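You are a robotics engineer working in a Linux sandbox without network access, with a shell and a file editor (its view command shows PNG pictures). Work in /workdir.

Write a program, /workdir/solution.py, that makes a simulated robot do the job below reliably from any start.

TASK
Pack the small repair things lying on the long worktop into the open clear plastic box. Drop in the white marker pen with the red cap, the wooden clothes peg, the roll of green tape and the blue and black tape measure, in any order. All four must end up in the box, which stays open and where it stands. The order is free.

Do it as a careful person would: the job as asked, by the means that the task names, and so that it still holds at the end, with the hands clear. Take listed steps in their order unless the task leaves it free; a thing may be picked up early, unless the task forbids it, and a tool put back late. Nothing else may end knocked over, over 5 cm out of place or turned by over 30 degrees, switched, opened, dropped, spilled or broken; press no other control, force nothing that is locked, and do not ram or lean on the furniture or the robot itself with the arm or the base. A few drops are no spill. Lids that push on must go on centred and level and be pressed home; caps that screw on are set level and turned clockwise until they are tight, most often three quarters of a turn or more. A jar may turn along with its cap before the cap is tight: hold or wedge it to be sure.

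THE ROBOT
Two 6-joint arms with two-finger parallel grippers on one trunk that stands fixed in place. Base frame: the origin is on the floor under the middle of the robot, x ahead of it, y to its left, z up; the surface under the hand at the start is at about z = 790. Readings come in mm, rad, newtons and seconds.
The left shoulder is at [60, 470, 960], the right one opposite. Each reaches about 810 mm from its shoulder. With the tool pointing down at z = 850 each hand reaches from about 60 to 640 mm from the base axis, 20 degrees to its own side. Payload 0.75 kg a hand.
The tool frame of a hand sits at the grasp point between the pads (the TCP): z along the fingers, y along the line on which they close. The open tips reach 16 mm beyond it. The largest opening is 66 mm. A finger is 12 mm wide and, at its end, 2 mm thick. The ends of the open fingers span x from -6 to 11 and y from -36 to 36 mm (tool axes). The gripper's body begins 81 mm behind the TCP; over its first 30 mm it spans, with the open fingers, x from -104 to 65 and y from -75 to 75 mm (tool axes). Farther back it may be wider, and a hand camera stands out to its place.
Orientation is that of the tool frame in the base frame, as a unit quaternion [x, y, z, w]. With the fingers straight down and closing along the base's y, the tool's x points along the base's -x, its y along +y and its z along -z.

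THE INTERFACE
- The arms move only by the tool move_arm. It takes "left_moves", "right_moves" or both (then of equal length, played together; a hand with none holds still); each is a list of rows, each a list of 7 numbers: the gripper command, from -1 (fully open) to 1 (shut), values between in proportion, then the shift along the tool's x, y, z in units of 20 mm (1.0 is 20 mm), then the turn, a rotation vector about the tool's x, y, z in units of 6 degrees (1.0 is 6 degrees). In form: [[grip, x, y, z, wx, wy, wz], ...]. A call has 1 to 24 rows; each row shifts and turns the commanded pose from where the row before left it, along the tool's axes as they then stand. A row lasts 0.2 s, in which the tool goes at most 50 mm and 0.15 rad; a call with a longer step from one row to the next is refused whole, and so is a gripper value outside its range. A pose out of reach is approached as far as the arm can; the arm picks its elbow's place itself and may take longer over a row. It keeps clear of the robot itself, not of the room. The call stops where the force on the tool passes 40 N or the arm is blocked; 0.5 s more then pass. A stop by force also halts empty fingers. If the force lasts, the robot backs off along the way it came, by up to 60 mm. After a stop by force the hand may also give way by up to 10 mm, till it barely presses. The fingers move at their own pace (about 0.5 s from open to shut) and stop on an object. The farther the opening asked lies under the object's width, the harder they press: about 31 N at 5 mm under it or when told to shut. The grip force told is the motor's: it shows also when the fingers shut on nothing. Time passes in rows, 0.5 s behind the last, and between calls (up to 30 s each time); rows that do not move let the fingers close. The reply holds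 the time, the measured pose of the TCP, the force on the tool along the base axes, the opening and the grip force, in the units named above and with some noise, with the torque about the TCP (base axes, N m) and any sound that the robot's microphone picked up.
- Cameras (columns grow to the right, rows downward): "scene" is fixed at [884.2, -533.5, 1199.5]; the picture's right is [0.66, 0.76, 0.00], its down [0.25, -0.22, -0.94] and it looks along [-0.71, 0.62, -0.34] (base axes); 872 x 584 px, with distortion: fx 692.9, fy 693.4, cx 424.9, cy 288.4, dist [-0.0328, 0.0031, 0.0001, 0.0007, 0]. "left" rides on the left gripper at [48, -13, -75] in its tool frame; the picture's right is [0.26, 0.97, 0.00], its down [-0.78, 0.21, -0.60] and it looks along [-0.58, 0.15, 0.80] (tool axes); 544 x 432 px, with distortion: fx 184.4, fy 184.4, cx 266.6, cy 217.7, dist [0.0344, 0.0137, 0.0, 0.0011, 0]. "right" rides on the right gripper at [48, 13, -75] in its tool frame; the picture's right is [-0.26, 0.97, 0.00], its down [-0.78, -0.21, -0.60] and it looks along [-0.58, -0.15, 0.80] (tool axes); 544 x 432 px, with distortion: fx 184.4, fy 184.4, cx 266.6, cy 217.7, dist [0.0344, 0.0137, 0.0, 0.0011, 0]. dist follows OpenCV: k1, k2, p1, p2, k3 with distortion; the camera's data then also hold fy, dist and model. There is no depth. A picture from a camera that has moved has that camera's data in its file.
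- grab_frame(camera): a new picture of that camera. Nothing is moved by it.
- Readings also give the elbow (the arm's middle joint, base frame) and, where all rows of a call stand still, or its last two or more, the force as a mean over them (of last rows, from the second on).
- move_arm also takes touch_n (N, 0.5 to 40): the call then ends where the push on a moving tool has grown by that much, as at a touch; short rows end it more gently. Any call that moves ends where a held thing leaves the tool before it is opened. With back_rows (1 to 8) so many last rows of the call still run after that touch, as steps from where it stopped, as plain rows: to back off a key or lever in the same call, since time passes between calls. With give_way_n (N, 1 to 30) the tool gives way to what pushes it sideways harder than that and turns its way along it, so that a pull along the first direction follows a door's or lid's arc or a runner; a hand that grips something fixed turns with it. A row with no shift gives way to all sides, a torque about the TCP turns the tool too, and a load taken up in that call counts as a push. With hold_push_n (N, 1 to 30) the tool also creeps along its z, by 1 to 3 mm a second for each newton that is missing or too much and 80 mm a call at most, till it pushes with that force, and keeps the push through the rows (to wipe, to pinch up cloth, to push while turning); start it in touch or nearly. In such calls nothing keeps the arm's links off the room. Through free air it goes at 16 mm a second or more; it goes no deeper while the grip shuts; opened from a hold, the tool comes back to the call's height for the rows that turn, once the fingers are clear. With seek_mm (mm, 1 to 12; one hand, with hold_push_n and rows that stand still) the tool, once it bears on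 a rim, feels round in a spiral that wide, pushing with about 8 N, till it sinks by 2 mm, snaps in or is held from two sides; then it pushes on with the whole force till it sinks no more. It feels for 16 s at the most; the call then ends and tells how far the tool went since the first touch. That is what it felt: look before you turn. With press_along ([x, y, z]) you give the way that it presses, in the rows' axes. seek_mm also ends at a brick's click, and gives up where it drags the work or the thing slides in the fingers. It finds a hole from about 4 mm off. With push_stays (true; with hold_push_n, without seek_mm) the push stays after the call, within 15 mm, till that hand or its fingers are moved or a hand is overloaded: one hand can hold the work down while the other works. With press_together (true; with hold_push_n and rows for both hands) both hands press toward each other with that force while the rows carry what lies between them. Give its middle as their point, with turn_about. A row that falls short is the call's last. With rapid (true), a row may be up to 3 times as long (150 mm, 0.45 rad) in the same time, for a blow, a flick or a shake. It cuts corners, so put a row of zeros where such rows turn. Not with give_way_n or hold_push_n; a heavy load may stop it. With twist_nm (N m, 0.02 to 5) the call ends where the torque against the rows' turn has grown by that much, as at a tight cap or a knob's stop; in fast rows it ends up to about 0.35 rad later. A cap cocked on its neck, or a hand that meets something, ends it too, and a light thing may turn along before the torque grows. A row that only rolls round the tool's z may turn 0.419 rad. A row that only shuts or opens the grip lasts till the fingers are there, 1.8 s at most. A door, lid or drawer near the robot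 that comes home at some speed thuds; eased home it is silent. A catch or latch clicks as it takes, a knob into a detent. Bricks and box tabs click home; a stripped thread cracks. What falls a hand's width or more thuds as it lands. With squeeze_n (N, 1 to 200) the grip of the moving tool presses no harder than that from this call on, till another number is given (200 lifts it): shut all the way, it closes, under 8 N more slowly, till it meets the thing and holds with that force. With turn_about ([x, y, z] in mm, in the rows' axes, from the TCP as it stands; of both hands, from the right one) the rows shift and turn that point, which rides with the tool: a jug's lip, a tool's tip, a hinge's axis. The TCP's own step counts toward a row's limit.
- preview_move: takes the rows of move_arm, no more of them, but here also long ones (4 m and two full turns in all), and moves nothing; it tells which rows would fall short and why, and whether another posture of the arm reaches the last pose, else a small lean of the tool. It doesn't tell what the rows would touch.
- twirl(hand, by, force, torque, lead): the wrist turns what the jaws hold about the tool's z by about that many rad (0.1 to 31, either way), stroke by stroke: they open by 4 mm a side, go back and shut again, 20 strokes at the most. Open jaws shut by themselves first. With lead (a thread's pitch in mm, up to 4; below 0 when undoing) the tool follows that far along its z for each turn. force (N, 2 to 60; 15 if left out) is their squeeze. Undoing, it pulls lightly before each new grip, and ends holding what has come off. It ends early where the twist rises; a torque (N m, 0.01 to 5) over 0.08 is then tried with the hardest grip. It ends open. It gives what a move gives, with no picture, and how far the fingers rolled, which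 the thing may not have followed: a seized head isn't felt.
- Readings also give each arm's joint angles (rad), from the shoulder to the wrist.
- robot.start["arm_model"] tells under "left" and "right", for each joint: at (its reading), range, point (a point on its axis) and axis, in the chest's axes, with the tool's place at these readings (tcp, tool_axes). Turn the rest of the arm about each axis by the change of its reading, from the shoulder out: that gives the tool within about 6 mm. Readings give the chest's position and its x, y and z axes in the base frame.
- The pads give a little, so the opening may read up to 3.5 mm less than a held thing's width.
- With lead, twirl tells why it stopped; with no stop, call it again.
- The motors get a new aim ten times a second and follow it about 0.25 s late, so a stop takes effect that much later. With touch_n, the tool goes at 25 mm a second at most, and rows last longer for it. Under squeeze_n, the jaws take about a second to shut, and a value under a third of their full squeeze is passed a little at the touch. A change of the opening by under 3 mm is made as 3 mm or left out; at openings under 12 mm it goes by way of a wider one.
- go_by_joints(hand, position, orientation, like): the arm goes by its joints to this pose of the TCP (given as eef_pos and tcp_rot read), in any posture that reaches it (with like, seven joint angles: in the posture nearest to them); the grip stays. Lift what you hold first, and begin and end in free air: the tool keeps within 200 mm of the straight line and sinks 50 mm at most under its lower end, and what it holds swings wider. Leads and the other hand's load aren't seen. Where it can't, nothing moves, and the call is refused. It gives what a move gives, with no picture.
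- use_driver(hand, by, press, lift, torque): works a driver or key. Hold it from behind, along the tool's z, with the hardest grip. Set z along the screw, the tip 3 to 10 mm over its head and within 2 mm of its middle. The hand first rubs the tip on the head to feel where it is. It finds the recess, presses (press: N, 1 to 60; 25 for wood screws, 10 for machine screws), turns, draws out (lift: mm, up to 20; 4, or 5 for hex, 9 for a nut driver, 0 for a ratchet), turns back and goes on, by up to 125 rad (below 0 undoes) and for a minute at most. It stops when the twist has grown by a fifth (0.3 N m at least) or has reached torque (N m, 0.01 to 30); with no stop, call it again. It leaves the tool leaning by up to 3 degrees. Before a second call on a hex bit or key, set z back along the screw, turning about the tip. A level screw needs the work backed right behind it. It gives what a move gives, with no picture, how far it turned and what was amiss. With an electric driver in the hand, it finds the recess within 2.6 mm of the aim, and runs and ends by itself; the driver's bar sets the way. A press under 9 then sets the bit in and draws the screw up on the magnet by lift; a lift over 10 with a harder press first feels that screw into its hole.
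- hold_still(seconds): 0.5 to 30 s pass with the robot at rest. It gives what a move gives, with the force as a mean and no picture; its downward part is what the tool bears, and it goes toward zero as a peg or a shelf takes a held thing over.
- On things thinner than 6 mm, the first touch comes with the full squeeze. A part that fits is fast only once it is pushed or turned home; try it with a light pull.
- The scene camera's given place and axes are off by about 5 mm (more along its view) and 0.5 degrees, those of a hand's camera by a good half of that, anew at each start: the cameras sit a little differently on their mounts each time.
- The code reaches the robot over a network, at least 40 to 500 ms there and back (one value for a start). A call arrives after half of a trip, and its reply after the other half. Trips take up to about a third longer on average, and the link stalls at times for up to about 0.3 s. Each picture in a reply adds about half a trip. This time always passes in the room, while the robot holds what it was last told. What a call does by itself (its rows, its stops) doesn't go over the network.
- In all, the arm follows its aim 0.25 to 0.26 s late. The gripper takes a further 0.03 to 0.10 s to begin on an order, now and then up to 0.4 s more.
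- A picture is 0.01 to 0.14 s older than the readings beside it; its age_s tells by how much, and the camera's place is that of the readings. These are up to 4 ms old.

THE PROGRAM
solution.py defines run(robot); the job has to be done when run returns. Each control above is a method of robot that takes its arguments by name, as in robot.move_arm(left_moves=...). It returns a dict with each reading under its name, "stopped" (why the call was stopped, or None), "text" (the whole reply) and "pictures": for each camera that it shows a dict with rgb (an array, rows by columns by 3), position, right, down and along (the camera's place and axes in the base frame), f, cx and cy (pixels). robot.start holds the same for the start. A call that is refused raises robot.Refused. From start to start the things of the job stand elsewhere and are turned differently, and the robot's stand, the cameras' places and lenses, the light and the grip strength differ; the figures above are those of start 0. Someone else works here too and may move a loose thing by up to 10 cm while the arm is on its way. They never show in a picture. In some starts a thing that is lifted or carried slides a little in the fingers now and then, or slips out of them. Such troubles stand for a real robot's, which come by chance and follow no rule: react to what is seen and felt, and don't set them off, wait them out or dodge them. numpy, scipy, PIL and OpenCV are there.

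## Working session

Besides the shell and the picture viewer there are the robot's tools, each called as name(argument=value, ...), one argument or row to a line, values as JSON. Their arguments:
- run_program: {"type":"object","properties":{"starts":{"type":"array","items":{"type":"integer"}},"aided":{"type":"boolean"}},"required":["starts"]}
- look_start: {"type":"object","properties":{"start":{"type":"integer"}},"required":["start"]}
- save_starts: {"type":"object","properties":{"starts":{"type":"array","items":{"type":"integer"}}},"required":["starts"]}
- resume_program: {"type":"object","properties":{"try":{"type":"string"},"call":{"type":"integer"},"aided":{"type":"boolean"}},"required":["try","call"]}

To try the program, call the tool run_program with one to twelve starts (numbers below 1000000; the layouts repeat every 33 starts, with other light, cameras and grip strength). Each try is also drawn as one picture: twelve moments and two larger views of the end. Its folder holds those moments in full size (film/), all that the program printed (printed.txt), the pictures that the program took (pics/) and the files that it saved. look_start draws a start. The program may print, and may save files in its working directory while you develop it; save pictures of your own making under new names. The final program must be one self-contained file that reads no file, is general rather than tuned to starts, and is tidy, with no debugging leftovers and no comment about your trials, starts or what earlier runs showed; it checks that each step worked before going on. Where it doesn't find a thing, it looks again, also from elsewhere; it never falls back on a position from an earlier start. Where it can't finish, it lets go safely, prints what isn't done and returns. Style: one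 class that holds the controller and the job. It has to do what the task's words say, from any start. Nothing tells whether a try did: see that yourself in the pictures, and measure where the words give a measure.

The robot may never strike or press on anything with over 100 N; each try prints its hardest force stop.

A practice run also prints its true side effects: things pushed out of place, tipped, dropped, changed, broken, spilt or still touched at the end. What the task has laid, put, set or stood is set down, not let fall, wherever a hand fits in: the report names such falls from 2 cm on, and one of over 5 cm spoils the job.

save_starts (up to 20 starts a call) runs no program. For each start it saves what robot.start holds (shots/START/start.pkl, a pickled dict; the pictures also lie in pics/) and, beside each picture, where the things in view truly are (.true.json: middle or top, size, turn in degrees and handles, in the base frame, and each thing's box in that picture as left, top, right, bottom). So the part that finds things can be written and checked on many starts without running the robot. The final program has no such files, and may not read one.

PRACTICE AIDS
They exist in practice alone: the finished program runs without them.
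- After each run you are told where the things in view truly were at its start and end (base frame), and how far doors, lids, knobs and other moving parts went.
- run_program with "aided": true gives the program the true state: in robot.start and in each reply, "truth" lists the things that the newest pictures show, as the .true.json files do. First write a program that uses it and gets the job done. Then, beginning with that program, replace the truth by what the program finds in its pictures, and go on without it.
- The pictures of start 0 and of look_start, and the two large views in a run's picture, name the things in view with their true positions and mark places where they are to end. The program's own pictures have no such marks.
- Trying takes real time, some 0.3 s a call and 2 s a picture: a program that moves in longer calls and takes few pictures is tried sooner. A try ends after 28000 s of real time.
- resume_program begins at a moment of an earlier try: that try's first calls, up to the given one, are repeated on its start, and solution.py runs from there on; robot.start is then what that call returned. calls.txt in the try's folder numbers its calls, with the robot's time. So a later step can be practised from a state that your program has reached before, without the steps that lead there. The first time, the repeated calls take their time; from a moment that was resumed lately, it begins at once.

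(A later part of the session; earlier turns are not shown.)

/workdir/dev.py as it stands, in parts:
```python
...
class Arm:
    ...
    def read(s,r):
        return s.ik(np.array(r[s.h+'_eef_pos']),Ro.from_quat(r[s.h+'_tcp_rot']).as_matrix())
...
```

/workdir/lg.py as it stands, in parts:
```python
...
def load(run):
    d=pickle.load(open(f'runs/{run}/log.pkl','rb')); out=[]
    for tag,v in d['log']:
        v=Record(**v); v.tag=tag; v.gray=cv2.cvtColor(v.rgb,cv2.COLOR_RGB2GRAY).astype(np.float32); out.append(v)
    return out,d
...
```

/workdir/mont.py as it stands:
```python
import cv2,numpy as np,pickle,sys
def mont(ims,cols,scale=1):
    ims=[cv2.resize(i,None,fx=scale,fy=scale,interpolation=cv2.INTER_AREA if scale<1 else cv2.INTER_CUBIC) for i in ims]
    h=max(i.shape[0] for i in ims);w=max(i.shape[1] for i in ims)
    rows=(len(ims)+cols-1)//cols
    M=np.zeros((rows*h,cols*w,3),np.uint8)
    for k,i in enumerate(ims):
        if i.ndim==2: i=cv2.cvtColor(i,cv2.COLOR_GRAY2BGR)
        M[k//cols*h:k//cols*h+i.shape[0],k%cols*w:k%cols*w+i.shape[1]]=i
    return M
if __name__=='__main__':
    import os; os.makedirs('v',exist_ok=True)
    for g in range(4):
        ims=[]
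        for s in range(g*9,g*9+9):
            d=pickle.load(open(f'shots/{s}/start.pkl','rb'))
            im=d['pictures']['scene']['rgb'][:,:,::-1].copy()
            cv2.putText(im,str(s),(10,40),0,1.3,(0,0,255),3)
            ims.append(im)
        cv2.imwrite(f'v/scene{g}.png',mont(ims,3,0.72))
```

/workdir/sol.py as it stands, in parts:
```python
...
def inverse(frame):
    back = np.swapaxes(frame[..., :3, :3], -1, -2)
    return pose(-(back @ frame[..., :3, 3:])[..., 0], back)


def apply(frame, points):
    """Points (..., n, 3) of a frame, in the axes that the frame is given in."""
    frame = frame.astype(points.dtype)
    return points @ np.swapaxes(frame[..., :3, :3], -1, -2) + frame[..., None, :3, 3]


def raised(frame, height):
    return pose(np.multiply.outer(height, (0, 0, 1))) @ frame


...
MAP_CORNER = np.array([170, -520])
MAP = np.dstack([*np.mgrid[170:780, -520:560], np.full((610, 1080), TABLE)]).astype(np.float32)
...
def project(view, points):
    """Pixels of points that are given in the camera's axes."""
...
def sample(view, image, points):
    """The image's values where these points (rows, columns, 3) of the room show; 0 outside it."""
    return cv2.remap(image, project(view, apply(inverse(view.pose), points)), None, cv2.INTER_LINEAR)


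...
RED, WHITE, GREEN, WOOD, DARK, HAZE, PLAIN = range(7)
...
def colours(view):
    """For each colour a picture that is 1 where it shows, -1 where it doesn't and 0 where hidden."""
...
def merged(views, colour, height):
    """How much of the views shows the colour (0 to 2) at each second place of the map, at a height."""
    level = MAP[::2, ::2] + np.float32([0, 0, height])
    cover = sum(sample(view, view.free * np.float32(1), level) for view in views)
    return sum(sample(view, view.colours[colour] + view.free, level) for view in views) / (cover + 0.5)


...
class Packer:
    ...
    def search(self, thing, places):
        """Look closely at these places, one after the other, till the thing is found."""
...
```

```bash
cd /workdir; cat wrap.py lg.py q5.py tr.sh ed.py; ls runs | tail -20; ls runs/019_start61; du -sh runs; df -h /workdir | tail -1
```

```text
import sys,pickle,time,builtins,traceback,functools
import sol
from sol import *
NAMES={'marker pen':'marker pen','tape measure':'tape measure','clothes peg':'clothes peg','roll of tape':'insulating tape','box':'food box'}
LOG=open('trace.txt','w'); VIEWS=[]; EV=[]; MOVES=[]
def P(*a): builtins.print(*a,file=LOG,flush=True)
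def fmt(F):
    return '(%.1f %.1f %.1f y%.0f p%.0f r%.0f)'%(*F[:3,3],*Rotation.from_matrix(F[:3,:3]).as_euler('ZYX',degrees=True))
def mr(a): return (np.array(a)*1000).round().astype(int)
class Proxy:
    def __init__(s,r):
        s.r=r; s.start=r.start; s.Refused=r.Refused; s.truth={}; s.n=0; s.t=0; s.owner=None
    def __getattr__(s,k):
        def f(**kw):
            o=getattr(s.r,k)(**kw); s.n+=1; s.t=o.get('time_s',s.t)
            for t in o.get('truth') or []:
                old=s.truth.get(t['name']); held=s.owner.held and NAMES[s.owner.held.thing.name]==t['name']
                if old and 'centre' in t and not held and t['name'] not in ('tumbler','mug'):
                    d=np.subtract(t['centre'],old['centre'])
                    if np.linalg.norm(d)>(1.5 if t['name'] not in list(NAMES.values())[:4] else 12): P('   TRUTHJUMP [%d]'%s.n,t['name'],old['centre'],'->',t['centre'])
                s.truth[t['name']]=t
            if o.get('stopped'): P('   STOP [%d]'%s.n,o['stopped'])
            for key in o:
                if 'reach' in key or 'sound' in key or 'heard' in key: P('   !!',key,o[key])
            return o
        return f
class Dbg(Packer):
    def tr(s,thing):
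        t=s.robot.truth.get(NAMES[thing.name]); return '' if not t else 'truth %s y%s t%s'%(t['centre'],t['yaw'],t['tilt'])
    def move(s,h,goal,*a,**k):
        arm=s.arms[h]; first=s.read_angles(h)
        ok=super().move(h,goal,*a,**k); T=s.tool(h)
        MOVES.append(dict(h=h,goal=goal,T=T,first=first,read=s.read_angles(h),aim=arm.aim.copy(),way=arm.way.copy(),sag=arm.sag.copy(),play=arm.play.copy(),n=s.robot.n,F=s.reading[h+'_ft_force']))
        if goal[2,3]<900: P('  [%d %.0fs] move'%(s.robot.n,s.robot.t),h[0],goal[:3,3].round(0),'err',(T-goal)[:3,3].round(1),'F',np.round(s.reading[h+'_ft_force']),'w',s.width(h),'lag',mr(arm.aim-s.read_angles(h))[:3],'way',arm.way[:3].astype(int),'play',mr(arm.play)[:3])
        return ok
    def picture(s,c,sl):
        v=super().picture(c,sl); v.cam=c; v.call=s.robot.n; VIEWS.append(v); return v
    def look(s,h):
        a=s.tool(h); m=super().look(h); b=s.tool(h); v=VIEWS[-1]; v.tool=b; v.held=s.held and (s.held.thing.name,s.held.grip.copy())
        v.truth=dict(s.robot.truth); v.poses=dict(s.poses)
        if b[2,3]<930 or not LOC[0]: P('  look #%d'%(len(VIEWS)-1),h[0],'' if LOC[0] else 'FAILED',(b-a)[:3,3].round(1),'z %.1f'%b[2,3])
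        for k in('texture','weight','colours'): vars(v).pop(k,None)
        for k in('texture','weight'): vars(m).pop(k,None)
        return m
    def note(s,thing,F):
        super().note(thing,F); P('  note',thing.name,fmt(s.poses[thing.name]),'score %.2f'%LAST[0],'' if thing is BOX or not s.packed(thing) else 'IN '+fmt(inverse(s.poses['box'])@s.poses[thing.name]),s.tr(thing))
    def choose(s,thing):
        o=super().choose(thing); P('CHOOSE',thing.name,fmt(o.grip),'cost %.0f'%o.cost,'gap %.0f'%o.gap,o.hand,'RELAY' if o.relay else ''); return o
    def check_hold(s):
        g=s.held.grip.copy(); v=super().check_hold(); H=inverse(s.held.grip)
        P('  hold score %.2f'%LAST[0],'in tool',H[:3,3].round(1),'d',(H-inverse(g))[:3,3].round(1),np.degrees(rotation_vector(H[:3,:3]@g[:3,:3])).round(0),'room',fmt(s.tool(s.held.hand)@H),s.tr(s.held.thing)); return v
    def lower(s,goal):
        P('  lower',fmt(inverse(s.poses['box'])@goal@inverse(s.held.grip)),'tool',fmt(goal),'cost %.0f'%COST[0]); return super().lower(goal)
LAST=[0]; COST=[0]; LOC=[0]
def hook(name,f):
    g=getattr(sol,name)
    def h(*a,**k):
        r=g(*a,**k); f(a,r); return r
    setattr(sol,name,h)
hook('fit',lambda a,r:LAST.__setitem__(0,r[1])); hook('best_fit',lambda a,r:LAST.__setitem__(0,r[1])); hook('best_of',lambda a,r:COST.__setitem__(0,r[1]))
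hook('find_raised',lambda a,r:LAST.__setitem__(0,r[1]))
hook('has_moved',lambda a,r:P('  has_moved',a[0].name,r,'apart %.1f score %.2f old %.2f'%(apart(a[0],a[2],a[3]),a[4],LAST[0])) if apart(a[0],a[2],a[3])>5 or a[0] is BOX else 0)
hook('locate',lambda a,r:LOC.__setitem__(0,r))
for m in ('pick','put_in','set_down','inspect_box','take_stock','find_box','search','tour','let_go'):
    def mk(m):
        def f(s,*a,**k):
            P(m.upper(),'[%d %.0fs]'%(s.robot.n,s.robot.t)); return getattr(Packer,m)(s,*a,**k)
        return f
    setattr(Dbg,m,mk(m))
def pr(*a): builtins.print(*a); P('PRINT',*a)
sol.print=pr
def run(robot):
    px=Proxy(robot); d=Dbg(px); px.owner=d; t0=time.process_time()
    try: d.run()
    except BaseException: P(traceback.format_exc()); raise
    finally:
        P('cpu',time.process_time()-t0,'calls',d.robot.n)
        log=[('',{k:x for k,x in vars(v).items() if k not in('texture','weight','gray','colours')}) for v in VIEWS]
        pickle.dump(dict(log=log,poses=d.poses,map=d.map and vars(d.map),front=d.front,moves=MOVES),open('log.pkl','wb'))
import pickle,numpy as np,cv2
from sol import *
from mont import mont
def load(run):
    d=pickle.load(open(f'runs/{run}/log.pkl','rb')); out=[]
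    for tag,v in d['log']:
        v=Record(**v); v.tag=tag; v.gray=cv2.cvtColor(v.rgb,cv2.COLOR_RGB2GRAY).astype(np.float32); out.append(v)
    return out,d
def overlay(v,T,F,shade=None,half=70,k=2.5,col=(0,255,255)):
    c=project(v,apply(inverse(v.pose),F[None,:3,3]))[0]
    px=project(v,apply(inverse(v.pose)@F,T.skin))
    half=max(half,np.abs(px-c).max()*1.15); half=min(half,200); k=175/half
    M=np.array([[k,0,175-k*c[0]],[0,k,175-k*c[1]]],np.float32)
    src=v.rgb[:,:,::-1] if shade is None else cv2.cvtColor((v.colours[shade]*127+128).astype(np.uint8),cv2.COLOR_GRAY2BGR)
    im=cv2.warpAffine(np.ascontiguousarray(src),M,(350,350),flags=cv2.INTER_CUBIC)
    for q in px*k+M[:,2]: cv2.circle(im,(int(q[0]),int(q[1])),1,col if shade is None else (0,0,255),-1)
    return im
from lg import *
import glob
for r in sorted(glob.glob('runs/019*/log.pkl')):
    d=pickle.load(open(r,'rb')); print(r,d['front'])
vs,d=load('019_start61')
ks=[k for k,v in enumerate(vs) if 193<v.call<212]; print(ks)
F=pose((310.4,7.8,795),attitude(np.pi/2)); ims=[]
for k in ks:
    v=vs[k]; v.colours=colours(v); m=masked(v,footprint(v)[0]>d['front']+3)
    print(k,visible(PEG,m,F),fit(PEG,[m],F,np.zeros(6))[1])
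    ims+=[overlay(m,PEG,F),overlay(m,PEG,F,WOOD)]
cv2.imwrite('v/a.png',np.vstack([np.hstack(ims[0::2]),np.hstack(ims[1::2])]))
for r in "$@"; do for d in runs/$r; do echo "== $d"; grep "TRUTHJUMP\|^CHOOSE\|^PRINT\|^SET\|^SEARCH\|^TOUR\|lower\|IN (\|STOP\|!!\|FAILED\|True\|Error\|^cpu" $d/trace.txt | cut -c1-150; done; done
def sub(f,a,b):
    f=f if '/' in f or f=='wrap.py' or f[1]!='_' else 'src/'+f
    s=open(f).read(); assert s.count(a)==1,(f,a,s.count(a)); open(f,'w').write(s.replace(a,b))
def between(f,a,b,new):
    f='src/'+f; s=open(f).read(); i=s.index(a); j=s.index(b,i) if b else len(s); open(f,'w').write(s[:i]+new+s[j:])
015_start2
015_start28
015_start31
015_start4
015_start8
016_start16
017_start16
018_start49
019_start33
019_start35
019_start37
019_start39
019_start41
019_start43
019_start47
019_start52
019_start54
019_start59
019_start61
019_start64
calls.txt
film
film.png
log.pkl
pics
printed.txt
solution.py
trace.txt
3.5G	runs
/dev/vda        252G  5.2G   76G   7% /
```

```bash
cd /workdir; cat > e1.py <<'E'
from lg import *
import glob,sys
ims=[]
for r in sorted(glob.glob('runs/019*/log.pkl')):
    run=r.split('/')[1]
    vs,d=load(run); S=vs[1:11]
    for v in S: v.colours=colours(v)
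    m=merged(S,PLAIN,0)
    ims.append(np.clip(m[:110]*127,0,255).astype(np.uint8))
    prof=(m>1.1).mean(1)
    i=np.argmax(prof>0.6)
    print(run,d['front'],np.round(prof[i-4:i+10],2),np.round(np.median(m,1)[i-4:i+10],1))
cv2.imwrite('v/a.png',cv2.resize(np.vstack(ims),None,fx=2,fy=1.5))
E
python e1.py
```

```text
019_start35 222 [0.11 0.11 0.12 0.12 0.91 0.96 0.95 0.95 0.94 0.94 0.94 0.94 0.94 0.93] [0.  0.  0.1 0.2 1.4 1.6 1.6 1.6 1.6 1.6 1.6 1.6 1.6 1.6]
019_start37 270 [0.06 0.06 0.03 0.48 1.   1.   1.   1.   1.   0.99 0.99 0.98 0.97 0.97] [0.  0.  0.  1.1 1.6 1.6 1.6 1.6 1.6 1.6 1.6 1.6 1.6 1.6]
019_start39 264 [0.01 0.02 0.   0.   0.78 1.   1.   1.   1.   1.   1.   1.   1.   1.  ] [0.  0.  0.  0.  1.4 1.6 1.6 1.6 1.6 1.6 1.6 1.6 1.6 1.6]
019_start43 268 [0.08 0.07 0.09 0.5  1.   1.   1.   1.   1.   1.   1.   1.   1.   1.  ] [0.  0.  0.  1.1 1.6 1.6 1.6 1.6 1.6 1.6 1.6 1.6 1.6 1.6]
019_start52 310 [0.   0.02 0.04 0.09 1.   1.   1.   1.   1.   1.   1.   1.   1.   1.  ] [0.  0.  0.  0.3 1.6 1.6 1.6 1.6 1.6 1.6 1.6 1.6 1.6 1.6]
019_start54 312 [0.   0.   0.   0.12 0.94 1.   1.   1.   1.   1.   1.   1.   1.   1.  ] [0.  0.  0.  0.2 1.6 1.6 1.6 1.6 1.6 1.6 1.6 1.6 1.6 1.6]
019_start59 268 [0.07 0.08 0.03 0.14 0.76 1.   1.   1.   1.   1.   1.   1.   1.   1.  ] [0.  0.  0.  0.  1.5 1.6 1.6 1.6 1.6 1.6 1.6 1.6 1.6 1.6]
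019_start61 308 [0.   0.01 0.09 0.22 0.64 0.99 0.99 0.97 0.96 0.99 0.99 0.98 0.97 0.96] [0.  0.  0.  0.1 1.5 1.6 1.6 1.6 1.6 1.7 1.7 1.7 1.7 1.7]
019_start64 312 [0.   0.02 0.06 0.14 1.   1.   1.   1.   1.   1.   1.   0.99 0.98 0.97] [0.  0.  0.  0.7 1.6 1.6 1.6 1.6 1.6 1.7 1.7 1.6 1.6 1.6]
```

View /workdir/v/a.png

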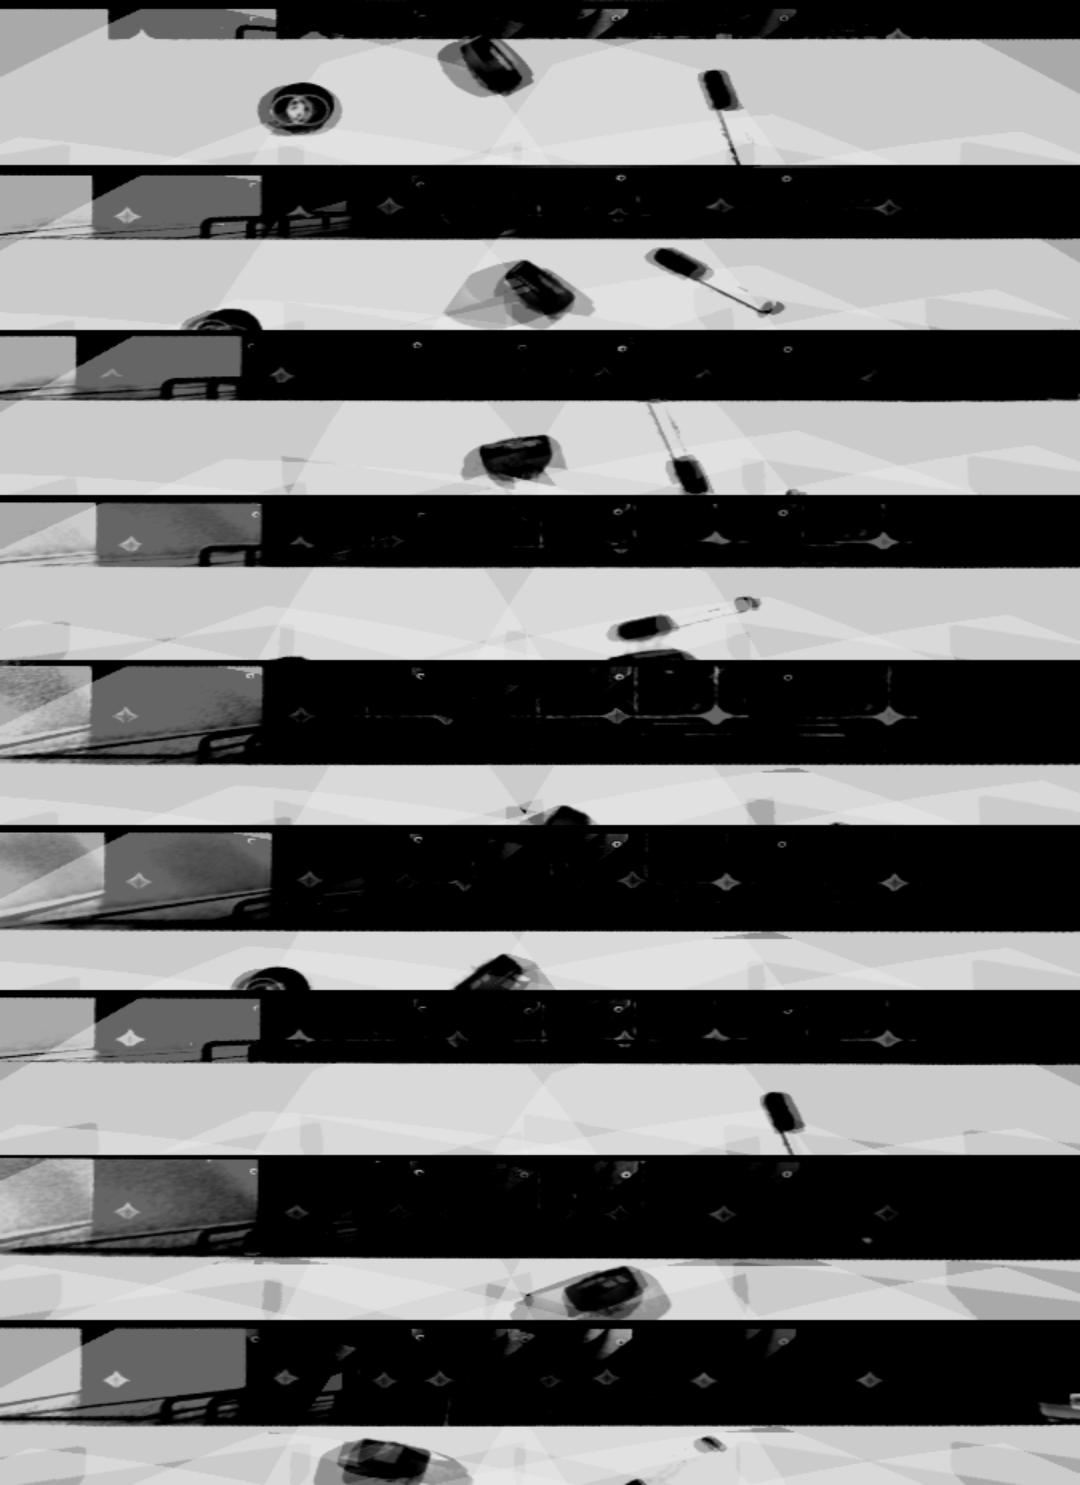

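```bash
cd /workdir; cat > e2.py <<'E'
from lg import *
import glob,sys
for run in ['019_start61','019_start52','019_start54','019_start64','019_start39']:
    vs,d=load(run); out=[]
    for k,v in enumerate(vs):
        if k==0: continue
        v.colours=colours(v)
        G=MAP[int(d['front'])-170-40:int(d['front'])-170+50]
        c=sample(v,v.colours[PLAIN],G); f=sample(v,v.free*np.float32(1),G)
        ok=(f>0.99).all(0)&(c[:10].mean(0)<-0.8)&(c[-10:].mean(0)>0.8)
        if ok.sum()<30: continue
        e=(c[:,ok]<0).sum(0)-40
        out.append('%d:%d/%d/%d'%(k,*np.percentile(e,[5,50,95])))
    print(run,d['front'],' '.join(out))
E
python e2.py; grep FAILED runs/019*/trace.txt | head -20
```

```text
019_start61 308 1:0/0/1 5:-2/0/2 6:-3/-2/0 10:-2/-1/0 12:3/5/6 13:8/8/8 18:-9/6/9 19:-5/2/9 21:8/8/20 24:2/5/6 25:9/9/10 27:9/9/39 28:7/8/9 29:7/8/9 30:1/8/8 31:8/8/9 34:3/5/6 35:11/12/12 45:0/5/6 46:8/8/9 48:4/6/8 49:1/3/4 50:-1/0/1 54:-2/0/2 55:-3/-2/-1 59:-2/-1/0 61:0/4/6 62:6/8/9 66:7/8/8 67:-3/-1/0 68:-3/-2/-2 69:7/7/7 70:3/5/6 71:-2/-1/0 75:-1/0/2 76:-3/-1/0 80:-2/-1/1 82:-2/5/5 83:7/8/9 87:6/7/8 88:-4/-3/-2 89:0/0/1 90:7/7/8 97:1/5/6 98:8/8/9 100:3/5/6 101:-2/-1/0 105:-2/0/2 106:-3/-2/0 110:-2/-1/1 112:0/5/6 113:6/8/8 117:5/7/7 118:-6/-4/-4 119:-1/0/0 120:7/7/8 123:8/8/9 124:0/1/1 125:-4/-4/-3 126:6/6/7 127:2/3/4 128:-1/0/1 132:-1/1/3 133:-3/-2/0 137:-2/-1/1 139:-1/5/5 140:6/8/9 144:5/6/7 145:-5/-3/-3 146:-1/0/0 147:7/7/8 149:-2/4/5 150:8/8/9 154:8/8/9 155:0/0/1 156:-6/-5/-4 157:4/5/5 159:0/5/6 160:8/8/9 162:4/6/8 163:2/4/5 164:-1/0/1 168:-1/0/2 169:-3/-2/0 173:-2/-1/1 175:-1/5/5 176:6/8/9 180:7/8/8 181:-3/-1/-1 182:-3/-2/-1 183:7/7/7 185:0/4/6 186:8/8/9 188:4/6/7 189:2/4/5 190:-1/0/1 194:-1/0/2 195:-3/-1/0 199:-2/-1/0 201:-2/4/5 202:8/8/8 206:7/8/8 207:-3/-1/0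 208:-3/-2/-2 209:7/7/8 211:0/4/6 212:8/8/9
019_start52 310 1:-1/-1/0 5:-1/-1/0 6:-1/0/0 10:-1/-1/0 25:3/9/10 27:10/10/10 28:7/10/10 29:3/10/10 35:-19/10/11 37:2/11/11 41:9/9/10 42:2/3/4 43:0/5/6 44:7/8/9 48:3/9/10 49:4/9/11 50:6/9/11 61:9/9/9 62:1/1/1 63:1/3/5 64:7/9/9 65:8/9/10 66:8/9/10
019_start54 312 1:-1/0/0 5:-1/0/0 6:-1/-1/0 10:-2/-1/-1 15:7/9/9 17:8/9/9 19:-22/6/11 22:6/6/6 23:2/2/3 24:9/9/9 27:9/24/33 28:-25/10/11 29:-24/11/11 30:-7/11/12 35:7/9/9 36:9/9/10 37:8/9/9 38:0/10/11 39:-9/10/11
019_start64 312 1:-2/-1/-1 5:-15/-1/-1 6:-1/-1/0 10:-2/-1/9 15:9/9/38 16:9/10/39 25:8/8/8 26:7/8/8 27:6/8/8 28:-12/9/10 45:8/8/8 47:8/8/8 51:8/8/9 52:1/1/2 53:2/3/3 54:8/8/8 55:6/7/8 56:7/8/8 59:-25/9/10
019_start39 264 1:0/0/1 5:-1/0/1 6:-1/0/1 10:-1/0/1 25:4/5/5 26:4/5/6 27:4/4/5 28:4/5/8 29:-20/5/12 30:-4/5/17 37:0/0/1 41:0/0/1 42:0/0/1 46:-1/0/0 57:4/5/5 58:1/2/2 59:2/2/2 60:4/5/5 61:4/4/5 63:4/4/5 71:-7/4/5 73:4/5/5 74:5/6/6 75:6/6/6
```

```bash
cd /workdir; cat > e1.py <<'E'
from lg import *
import glob,sys
for r in sorted(glob.glob('runs/019*/log.pkl')):
    run=r.split('/')[1]
    vs,d=load(run); S=vs[1:11]
    for v in S: v.colours=colours(v)
    print(run,d['front'],[MAP_CORNER[0] + 2 * np.argmax((merged(S, PLAIN, -h) > 1.1).mean(1) > 0.6) for h in (20,27,30,38)])
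E
python e1.py; for s in 35 37 39 64; do echo == $s; awk '/^CHOOSE tape measure/{f=1} /^CHOOSE clothes/{f=0} f' runs/019_start$s/trace.txt | grep -v chopstick | cut -c1-170 | sed -n '/PUT_IN/,$p'; done
```

```text
019_start35 222 [np.int64(222), np.int64(222), np.int64(222), np.int64(222)]
019_start37 270 [np.int64(272), np.int64(274), np.int64(274), np.int64(274)]
019_start39 264 [np.int64(268), np.int64(268), np.int64(268), np.int64(270)]
019_start43 268 [np.int64(270), np.int64(270), np.int64(272), np.int64(272)]
019_start52 310 [np.int64(316), np.int64(318), np.int64(318), np.int64(322)]
019_start54 312 [np.int64(318), np.int64(320), np.int64(320), np.int64(324)]
019_start59 268 [np.int64(272), np.int64(272), np.int64(272), np.int64(274)]
019_start61 308 [np.int64(314), np.int64(316), np.int64(316), np.int64(318)]
019_start64 312 [np.int64(318), np.int64(320), np.int64(320), np.int64(322)]
== 35
PUT_IN [125 277s]
  has_moved tape measure False apart 7.9 score 0.72 old 0.65
  hold score 0.65 in tool [ 3.4 -0.  17.7] d [0. 0. 0.] [0. 0. 0.] room (458.3 108.2 914.0 y-86 p-0 r-0) truth [456.0, 105.0, 915.0] y-89.0 t0
  has_moved box False apart 1.3 score 0.38 old 0.11
  lower (34.0 -8.0 45.4 y-180 p0 r0) tool (458.3 104.5 853.1 y94 p-0 r180) cost 0
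  look #31 l  [ 0.  -0.1 -0.4] z 908.4
  [133 296s] move l [458. 105. 867.] err [-0.9 -2.3  0.8] F [ 5. -4.  3.] w 31.8 lag [-3 -1  9] way [-1  1  1] play [ 2 19  8]
  [135 299s] move l [458. 105. 867.] err [-1.3 -0.3 -2.4] F [ 5. -6.  2.] w 31.8 lag [ 2 -3  3] way [1 1 1] play [ 2 19  8]
  look #32 l  [ 0.   0.  -0.3] z 864.4
  [138 304s] move l [458. 105. 853.] err [-0.5 -0.8  2.3] F [ 4. -4.  3.] w 31.8 lag [2 2 4] way [1 1 1] play [ 2 19  8]
LET_GO [138 304s]
  [141 310s] move l [458. 104. 886.] err [ 1.  -0.   2.4] F [-2.  1. -8.] w 39.8 lag [  2 -35  -6] way [ 1 -1 -1] play [ 2 19  6]
INSPECT_BOX [141 310s]
FIND_BOX [141 310s]
  note box (453.2 74.4 790.0 y93 p0 r0) score 0.55  truth [452.0, 75.0, 820.0] y93.0 t0
  note roll of tape (456.0 36.3 805.8 y113 p-2 r5) score 0.74 IN (-38.2 -0.7 15.8 y20 p-2 r5) truth [453.0, 36.0, 803.0] y29.0 t0
  note tape measure (455.6 103.0 829.6 y92 p-3 r-3) score 0.70 IN (28.5 -4.0 39.6 y-1 p-3 r-3) truth [453.0, 103.0, 827.0] y-88.0 t1
== 37
PUT_IN [110 196s]
  look #28 l  [ 0.5  3.2 -1. ] z 929.8
  has_moved tape measure False apart 21.1 score 0.83 old 0.81
  hold score 0.81 in tool [ 2.7 -0.  23.6] d [0. 0. 0.] [0. 0. 0.] room (470.1 -0.1 909.0 y-28 p0 r1) truth [467.0, -2.0, 909.0] y153.0 t1
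  has_moved box False apart 1.2 score 0.57 old 0.57
  lower (34.5 -8.1 45.6 y-180 p-0 r0) tool (460.8 0.6 856.2 y-29 p-23 r-180) cost 3
  look #29 l  [ 0.1 -0.4 -0.3] z 918.8
   TRUTHJUMP [117] food box [495.0, -31.0, 820.0] -> [494.0, -29.0, 820.0]
  [118 215s] move l [461.   1. 870.] err [ 0.8 -0.2  0.6] F [ 2. -2.  3.] w 31.6 lag [-1  2  2] way [-1  1  1] play [ 3 21  4]
  look #30 l  [ 0.1  0.1 -0.1] z 870.7
  [121 218s] move l [461.   1. 856.] err [ 0.4 -0.3  0.2] F [ 1. -2.  3.] w 31.6 lag [-1  1  5] way [-1  1  1] play [ 3 21  4]
LET_GO [121 218s]
  [124 223s] move l [454.   4. 887.] err [0.7 0.5 3.3] F [ 15. -19.  -4.] w 39.6 lag [ -1 -37   7] way [-1 -1  1] play [ 3 20  4]
INSPECT_BOX [124 223s]
FIND_BOX [124 223s]
  note box (496.3 -24.9 790.0 y149 p0 r0) score 0.54  truth [494.0, -27.0, 820.0] y-31.0 t0
  note roll of tape (528.4 -46.7 804.4 y178 p-0 r-3) score 0.70 IN (-38.8 1.9 14.4 y29 p-0 r-3) truth [525.0, -49.0, 803.0] y-166.0 t0
  note tape measure (472.4 -6.3 828.3 y-27 p-3 r0) score 0.68 IN (30.1 -3.4 38.3 y-175 p-3 r0) truth [469.0, -9.0, 827.0] y154.0 t1
== 39
PUT_IN [112 224s]
  look #28 r  [ 0.8  1.3 -1.4] z 928.3
  has_moved tape measure False apart 6.3 score 0.83 old 0.80
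  hold score 0.80 in tool [ 2.5 -0.  19.9] d [0. 0. 0.] [0. 0. 0.] room (449.2 -62.9 909.0 y151 p-0 r-1) truth [453.0, -64.0, 910.0] y-29.0 t2
  has_moved box False apart 2.3 score 0.46 old 0.09
  lower (32.9 8.3 46.0 y-0 p0 r-1) tool (454.7 -51.4 855.3 y-29 p-8 r-179) cost 5
  look #29 r  [-0.4  0.1  0.2] z 914.0
  [120 240s] move r [455. -51. 869.] err [ 0.2 -1.1  1. ] F [2. 2. 3.] w 31.7 lag [-3 -2 16] way [-1  1  1] play [ 2 25  6]
  look #30 r  [-0.2  0.4 -0.2] z 870.1
  [124 246s] move r [455. -51. 855.] err [-1.3 -1.  -3.8] F [3. 3. 1.] w 31.7 lag [-2  4 -7] way [-1  1  1] play [ 2 25  6]
LET_GO [124 246s]
  [127 251s] move r [451. -52. 883.] err [ 2.5  0.6 11.1] F [ 2.  1. -8.] w 39.7 lag [  4 -26 -20] way [ 1 -1 -1] play [ 2 22  6]
INSPECT_BOX [127 251s]
FIND_BOX [127 251s]
  note box (488.2 -63.2 790.0 y153 p0 r0) score 0.50  truth [492.0, -64.0, 820.0] y154.0 t0
  note roll of tape (521.7 -82.1 804.5 y-9 p3 r-2) score 0.69 IN (-38.3 1.9 14.5 y-162 p3 r-2) truth [524.0, -83.0, 803.0] y-107.0 t0
  note tape measure (461.3 -52.8 828.5 y148 p1 r-1) score 0.60 IN (28.7 2.7 38.5 y-5 p1 r-1) truth [463.0, -54.0, 827.0] y-31.0 t1
== 64
PUT_IN [118 239s]
  has_moved tape measure False apart 13.8 score 0.79 old 0.77
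  hold score 0.77 in tool [-1.4 -0.  25.8] d [0. 0. 0.] [0. 0. 0.] room (565.1 -77.1 916.6 y-9 p-7 r3) truth [566.0, -75.0, 917.0] y171.0 t7
  has_moved box False apart 2.5 score 0.41 old 0.10
  lower (-29.8 14.2 55.4 y-168 p-8 r3) tool (561.5 -69.3 868.3 y-10 p-31 r-177) cost 26
  look #29 r  [-0.2  0.1  0.1] z 919.1
  [126 257s] move r [562. -69. 882.] err [ 0.4  5.3 -1.8] F [4. 3. 2.] w 32.0 lag [  1 -17  35] way [1 1 1] play [ 2 19 11]
   TRUTHJUMP [127] food box [552.0, -44.0, 820.0] -> [551.0, -47.0, 820.0]
  [128 260s] move r [562. -69. 882.] err [-2.8 -0.6 -6.1] F [22. 23. -6.] w 32.0 lag [ -5 -57  19] way [-1 -1  1] play [ 2 20 11]
  look #30 r  [-0.  -0.1  0.3] z 876.4
  [131 264s] move r [562. -69. 868.] err [1.2 1.3 5. ] F [-2. -2.  2.] w 32.0 lag [-1 -6 10] way [-1  1  1] play [ 2 20 11]
LET_GO [131 264s]
INSPECT_BOX [134 270s]
FIND_BOX [134 270s]
  note box (550.0 -50.1 790.0 y158 p0 r0) score 0.55  truth [551.0, -48.0, 820.0] y159.0 t0
  note roll of tape (516.4 -35.3 804.8 y73 p-1 r3) score 0.73 IN (36.7 -1.2 14.8 y-85 p-1 r3) truth [517.0, -33.0, 803.0] y-133.0 t0
  note tape measure (579.5 -66.7 827.2 y168 p-3 r-0) score 0.69 IN (-33.6 4.4 37.2 y10 p-3 r-0) truth [579.0, -64.0, 827.0] y168.0 t0
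```

```bash
cd /workdir; for s in 35 37 39 43 52 54 59 61 64; do echo == $s; tail -12 runs/019_start$s/trace.txt | grep "note" | cut -c1-170 | tail -5; done; cat fr.py; cat mont.py
```

```text
== 35
  note box (453.3 74.3 790.0 y93 p0 r0) score 0.56  truth [452.0, 75.0, 820.0] y93.0 t0
  note tape measure (459.6 103.9 831.1 y92 p-7 r-17) score 0.58 IN (29.2 -7.8 41.1 y-1 p-7 r-17) truth [453.0, 103.0, 827.0] y-88.0 t1
  note marker pen (431.2 73.6 840.8 y100 p-18 r0) score 0.67 IN (0.4 22.1 50.8 y7 p-18 r0) truth [430.0, 74.0, 842.0] y99.0 t54
== 37
  note box (496.2 -25.0 790.0 y149 p0 r0) score 0.54  truth [494.0, -27.0, 820.0] y-31.0 t0
  note tape measure (472.8 -5.6 828.7 y-28 p-13 r1) score 0.53 IN (30.1 -4.3 38.7 y-176 p-13 r1) truth [469.0, -9.0, 827.0] y154.0 t1
  note clothes peg (524.7 -42.5 826.3 y-9 p28 r0) score 0.43 IN (-33.5 0.0 36.3 y-157 p28 r0) truth [516.0, -48.0, 818.0] y1.0 t0
  note marker pen (479.7 -42.1 840.8 y149 p-18 r0) score 0.53 IN (5.1 23.2 50.8 y1 p-18 r0) truth [477.0, -43.0, 841.0] y150.0 t25
== 39
  note box (488.4 -62.5 790.0 y154 p0 r0) score 0.49  truth [492.0, -64.0, 820.0] y155.0 t0
  note tape measure (460.9 -54.0 831.6 y147 p-3 r0) score 0.55 IN (28.5 4.3 41.6 y-8 p-3 r0) truth [463.0, -53.0, 827.0] y-31.0 t1
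  note marker pen (501.4 -48.9 839.5 y-32 p10 r-0) score 0.55 IN (-5.9 -17.9 49.5 y174 p10 r0) truth [504.0, -51.0, 840.0] y-32.0 t21
== 43
  note box (429.3 -36.6 790.0 y111 p0 r0) score 0.55  truth [431.0, -36.0, 820.0] y111.0 t0
  note tape measure (416.0 -8.2 830.0 y107 p-1 r-2) score 0.71 IN (31.3 2.2 40.0 y-4 p-1 r-2) truth [417.0, -6.0, 827.0] y-72.0 t1
  note clothes peg (437.5 -71.4 818.2 y-30 p19 r-0) score 0.45 IN (-35.4 4.8 28.2 y-142 p19 r0) truth [436.0, -69.0, 818.0] y-30.0 t0
  note marker pen (448.9 -30.7 843.7 y-73 p13 r-0) score 0.58 IN (-1.6 -20.4 53.7 y176 p13 r0) truth [448.0, -30.0, 844.0] y-73.0 t20
== 52
  note box (535.6 -90.9 790.0 y142 p0 r0) score 0.59  truth [537.0, -91.0, 820.0] y-37.0 t0
  note tape measure (518.7 -64.4 834.0 y150 p2 r-16) score 0.48 IN (29.6 -10.6 44.0 y8 p2 r-16) truth [517.0, -68.0, 827.0] y-25.0 t0
  note marker pen (532.2 -106.4 836.6 y151 p-9 r0) score 0.56 IN (-6.8 14.3 46.6 y9 p-9 r0) truth [533.0, -105.0, 837.0] y151.0 t35
== 54
  note box (553.8 27.3 790.0 y80 p0 r0) score 0.59  truth [555.0, 28.0, 820.0] y80.0 t0
  note tape measure (547.0 0.8 833.3 y-98 p-4 r14) score 0.61 IN (-27.2 2.3 43.3 y-179 p-4 r14) truth [546.0, 1.0, 827.0] y81.0 t1
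  note clothes peg (564.2 62.9 818.1 y-53 p-0 r0) score 0.41 IN (36.8 -4.3 28.1 y-134 p-0 r-0) truth [562.0, 64.0, 818.0] y-54.0 t0
  note marker pen (578.3 22.8 842.0 y88 p17 r0) score 0.57 IN (-0.3 -24.9 52.0 y8 p17 r-0) truth [579.0, 24.0, 841.0] y89.0 t17
== 59
  note box (535.3 -1.1 790.0 y82 p0 r0) score 0.60  truth [534.0, -6.0, 820.0] y83.0 t0
  note tape measure (547.6 27.1 828.5 y93 p-2 r-2) score 0.52 IN (29.6 -8.4 38.5 y11 p-2 r-2) truth [546.0, 22.0, 827.0] y93.0 t1
  note marker pen (517.2 1.1 841.1 y85 p-13 r-0) score 0.72 IN (-0.2 18.2 51.1 y3 p-13 r0) truth [516.0, -4.0, 842.0] y85.0 t36
== 61
  note box (418.8 -99.1 790.0 y166 p0 r0) score 0.50  truth [424.0, -99.0, 820.0] y166.0 t0
  note clothes peg (310.0 7.8 795.0 y89 p0 r0) score 0.89  truth [460.0, -104.0, 818.0] y-60.0 t0
== 64
  note box (549.3 -49.6 790.0 y158 p0 r0) score 0.49  truth [551.0, -47.0, 820.0] y158.0 t0
  note tape measure (578.6 -66.1 826.8 y168 p-3 r-1) score 0.59 IN (-33.3 4.2 36.8 y10 p-3 r-1) truth [579.0, -64.0, 827.0] y168.0 t0
  note clothes peg (519.8 -26.4 832.4 y141 p-38 r-0) score 0.39 IN (36.2 -10.4 42.4 y-17 p-38 r-0) truth [520.0, -23.0, 836.0] y-44.0 t39
  note marker pen (546.5 -36.6 848.7 y8 p-13 r0) score 0.76 IN (7.5 -11.0 58.7 y-150 p-13 r0) truth [547.0, -36.0, 848.0] y8.0 t25
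import pickle,sys,numpy as np
from sol import *
import sol
L=pickle.load(open('runs/%s/log.pkl'%sys.argv[1],'rb'))
for m in L['moves']:
    sh=np.array([60,470*SIDE[m['h']],960.]); q=m['read']
    J=np.stack([(forward(sh,q+1e-4*np.eye(6)[i])-forward(sh,q))[:3,3]/1e-4 for i in range(6)],1)/1000
    F=np.array(m['F']); tau=J.T@F
    print(m['n'],m['h'][0],'q',q[:3].round(2),'dq',((q-m['first'])[:3]*1000).round().astype(int),'way',m['way'][:3].astype(int),'|F| %.0f'%np.linalg.norm(F),'tau',tau[:3].round(1),'lag',((m['aim']-q)[:3]*1000).round().astype(int),'span %.0f'%np.linalg.norm(wrist_offset(sh,forward(sh,q))))
import cv2,numpy as np,pickle,sys
def mont(ims,cols,scale=1):
    ims=[cv2.resize(i,None,fx=scale,fy=scale,interpolation=cv2.INTER_AREA if scale<1 else cv2.INTER_CUBIC) for i in ims]
    h=max(i.shape[0] for i in ims);w=max(i.shape[1] for i in ims)
    rows=(len(ims)+cols-1)//cols
    M=np.zeros((rows*h,cols*w,3),np.uint8)
    for k,i in enumerate(ims):
        if i.ndim==2: i=cv2.cvtColor(i,cv2.COLOR_GRAY2BGR)
        M[k//cols*h:k//cols*h+i.shape[0],k%cols*w:k%cols*w+i.shape[1]]=i
    return M
if __name__=='__main__':
    import os; os.makedirs('v',exist_ok=True)
    for g in range(4):
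        ims=[]
        for s in range(g*9,g*9+9):
            d=pickle.load(open(f'shots/{s}/start.pkl','rb'))
            im=d['pictures']['scene']['rgb'][:,:,::-1].copy()
            cv2.putText(im,str(s),(10,40),0,1.3,(0,0,255),3)
            ims.append(im)
        cv2.imwrite(f'v/scene{g}.png',mont(ims,3,0.72))
```

```bash
cd /workdir; cat > e3.py <<'E'
from lg import *
import sys
ims=[]
for run in sys.argv[1:]:
    vs,d=load(run)
    for v in (vs[-1],vs[-3]):
        F=d['poses']['box']
        c=project(v,apply(inverse(v.pose),raised(F,40)[None,:3,3]))[0]; k=2.0
        M=np.array([[k,0,200-k*c[0]],[0,k,200-k*c[1]]],np.float32)
        im=cv2.warpAffine(np.ascontiguousarray(v.rgb[:,:,::-1]),M,(400,400),flags=cv2.INTER_CUBIC)
        cv2.putText(im,run,(5,20),0,0.6,(0,0,255),2); ims.append(im)
cv2.imwrite('v/a.png',mont(ims,4))
E
python e3.py 019_start35 019_start37 019_start39 019_start43 019_start52 019_start54 019_start59 019_start64
```

```text
(no output)
```

View /workdir/v/a.png

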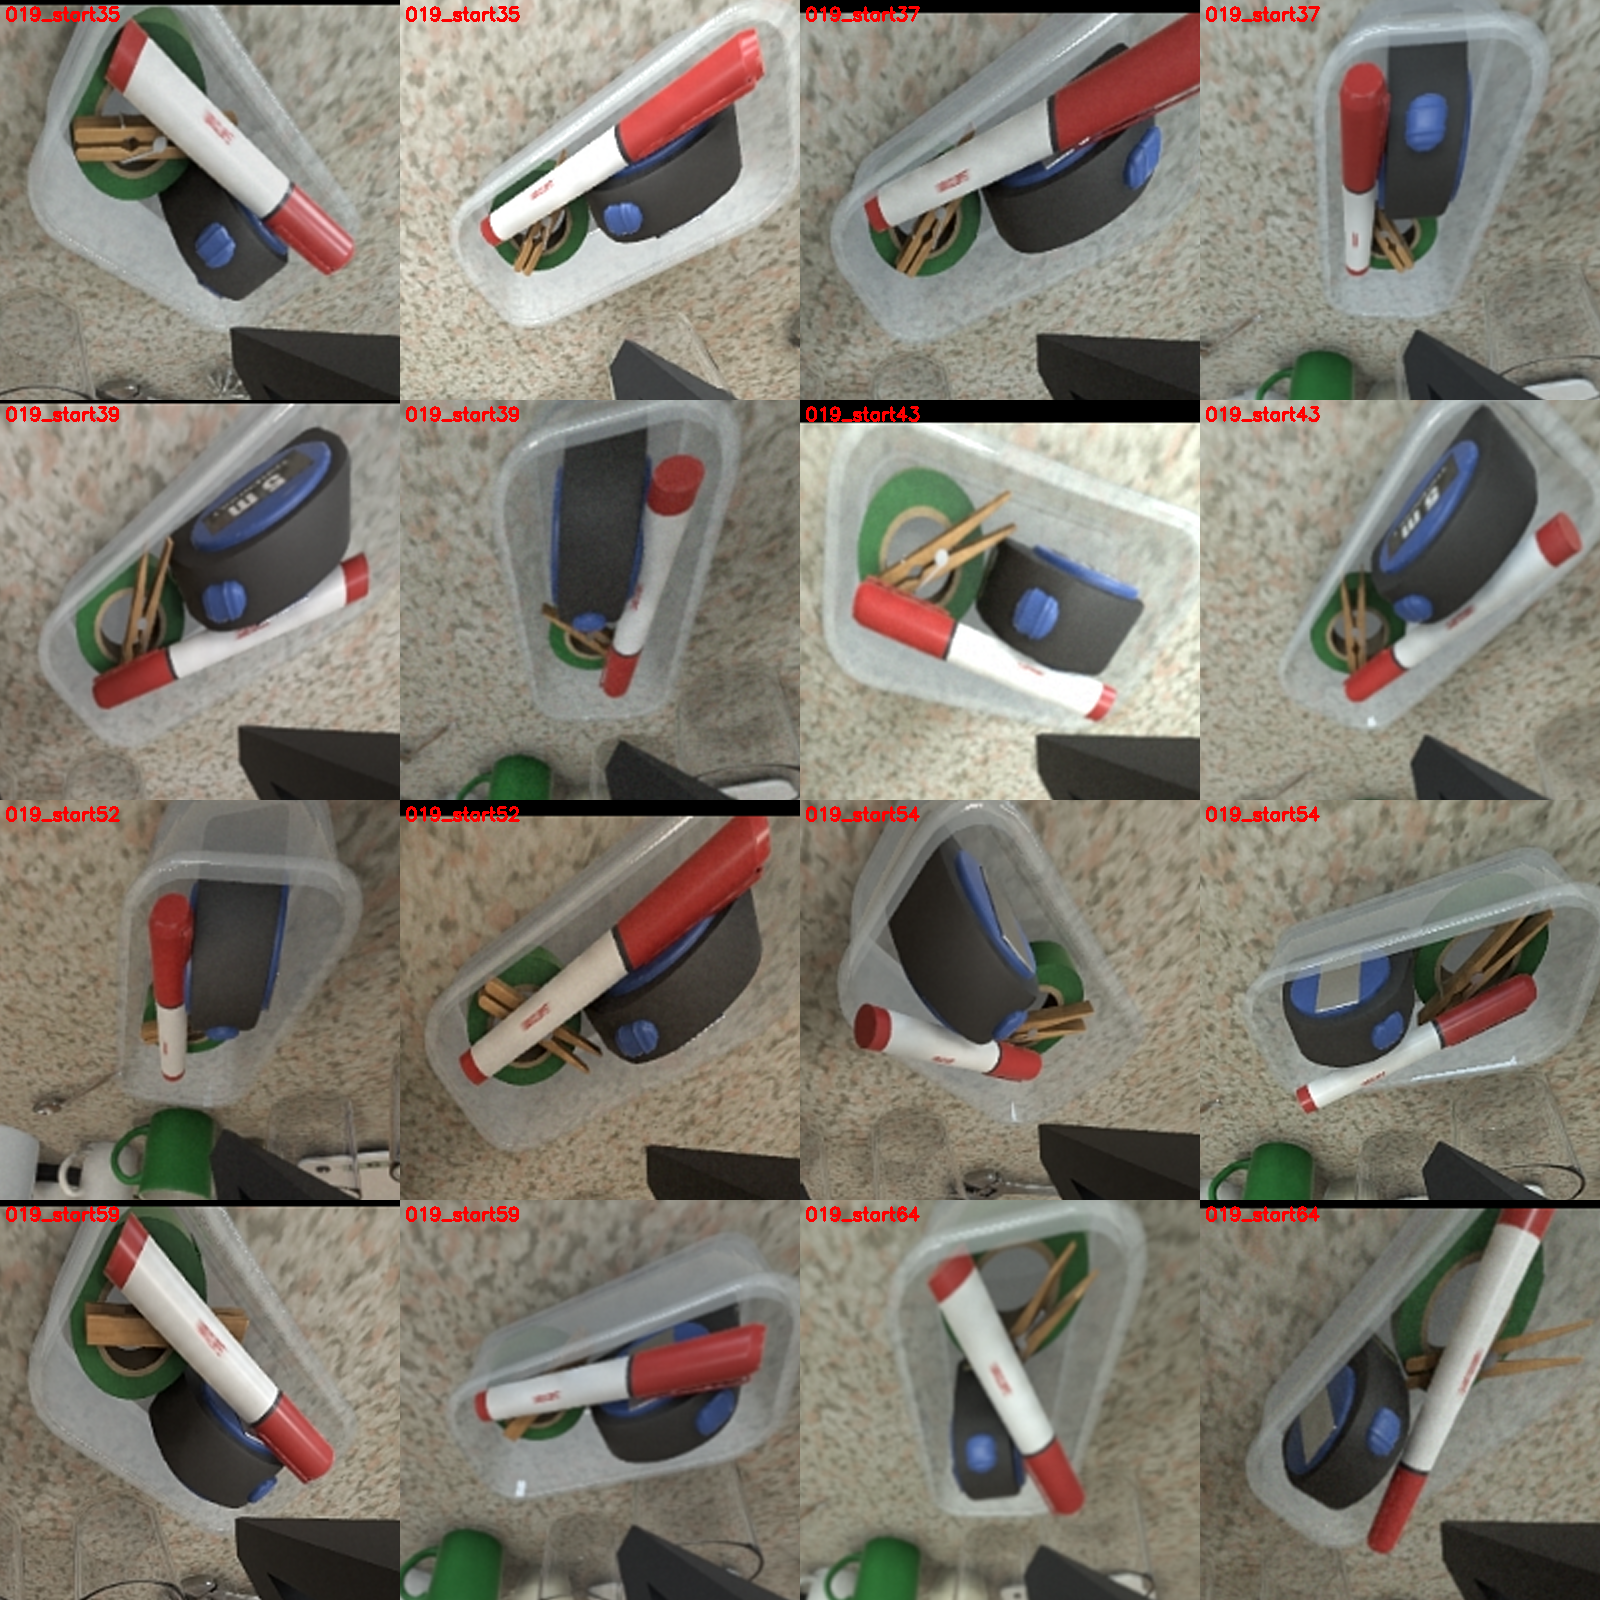

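```bash
cd /workdir; cat > e4.py <<'E'
import glob,re,numpy as np,sys
for f in sorted(glob.glob('runs/*/trace.txt')):
    if f<'runs/'+(sys.argv[1] if len(sys.argv)>1 else '0'): continue
    L=open(f).read().split('\n'); cur=None; box=None; plan=None; box0=None
    for l in L:
        if l.startswith('CHOOSE'): cur=l
        m=re.search(r'note box.*truth \[(.*)\] y(\S+)',l)
        if m: box=np.array(eval(m[1])+(float(m[2]),))
        if cur and 'tape measure' in cur and l.startswith('  lower'): plan=l[8:].split(') tool')[0]; tool=l.split('tool')[1]; box0=box
        m=re.search(r'note tape measure.*IN \((.*)\) truth \[(.*)\] y(\S+) t(\S+)',l)
        if m and plan and box is not None and box0 is not None:
            a=np.radians(box[3]); R=np.array([[np.cos(a),np.sin(a)],[-np.sin(a),np.cos(a)]])
            p=R@(np.array(eval(m[2]))-box[:3])[:2]; yaw=float(m[3])-box[3]; d=R@(box-box0)[:2]
            if p[0]<0: p=-p; yaw+=180; d=-d
            print(f[5:-10].ljust(12),'plan',plan.ljust(34),'true (%.1f %.1f) yaw %.0f z %.0f'%(*p,(yaw+90)%360-90,eval(m[2])[2]),'box moved (%.1f %.1f) %.0f'%(*d,box[3]-box0[3]),'fit',m[1]); plan=None
E
python e4.py; python - <<'E'
import json,glob
f=sorted(glob.glob('/workdir/shots/0/*scene*.true.json')+glob.glob('/workdir/shots/0/pics/*scene*.true.json'))
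print(f)
for t in json.load(open(f[0])): print(t)
E
```

```text
['/workdir/shots/0/pics/000_scene.true.json']
time_s
thingsTraceback (most recent call last):
  File "/workdir/e4.py", line 9, in <module>
    if cur and 'tape measure' in cur and l.startswith('  lower'): plan=l[8:].split(') tool')[0]; tool=l.split('tool')[1]; box0=box
                                                                                                      ~~~~~~~~~~~~~~~^^^
IndexError: list index out of range
```

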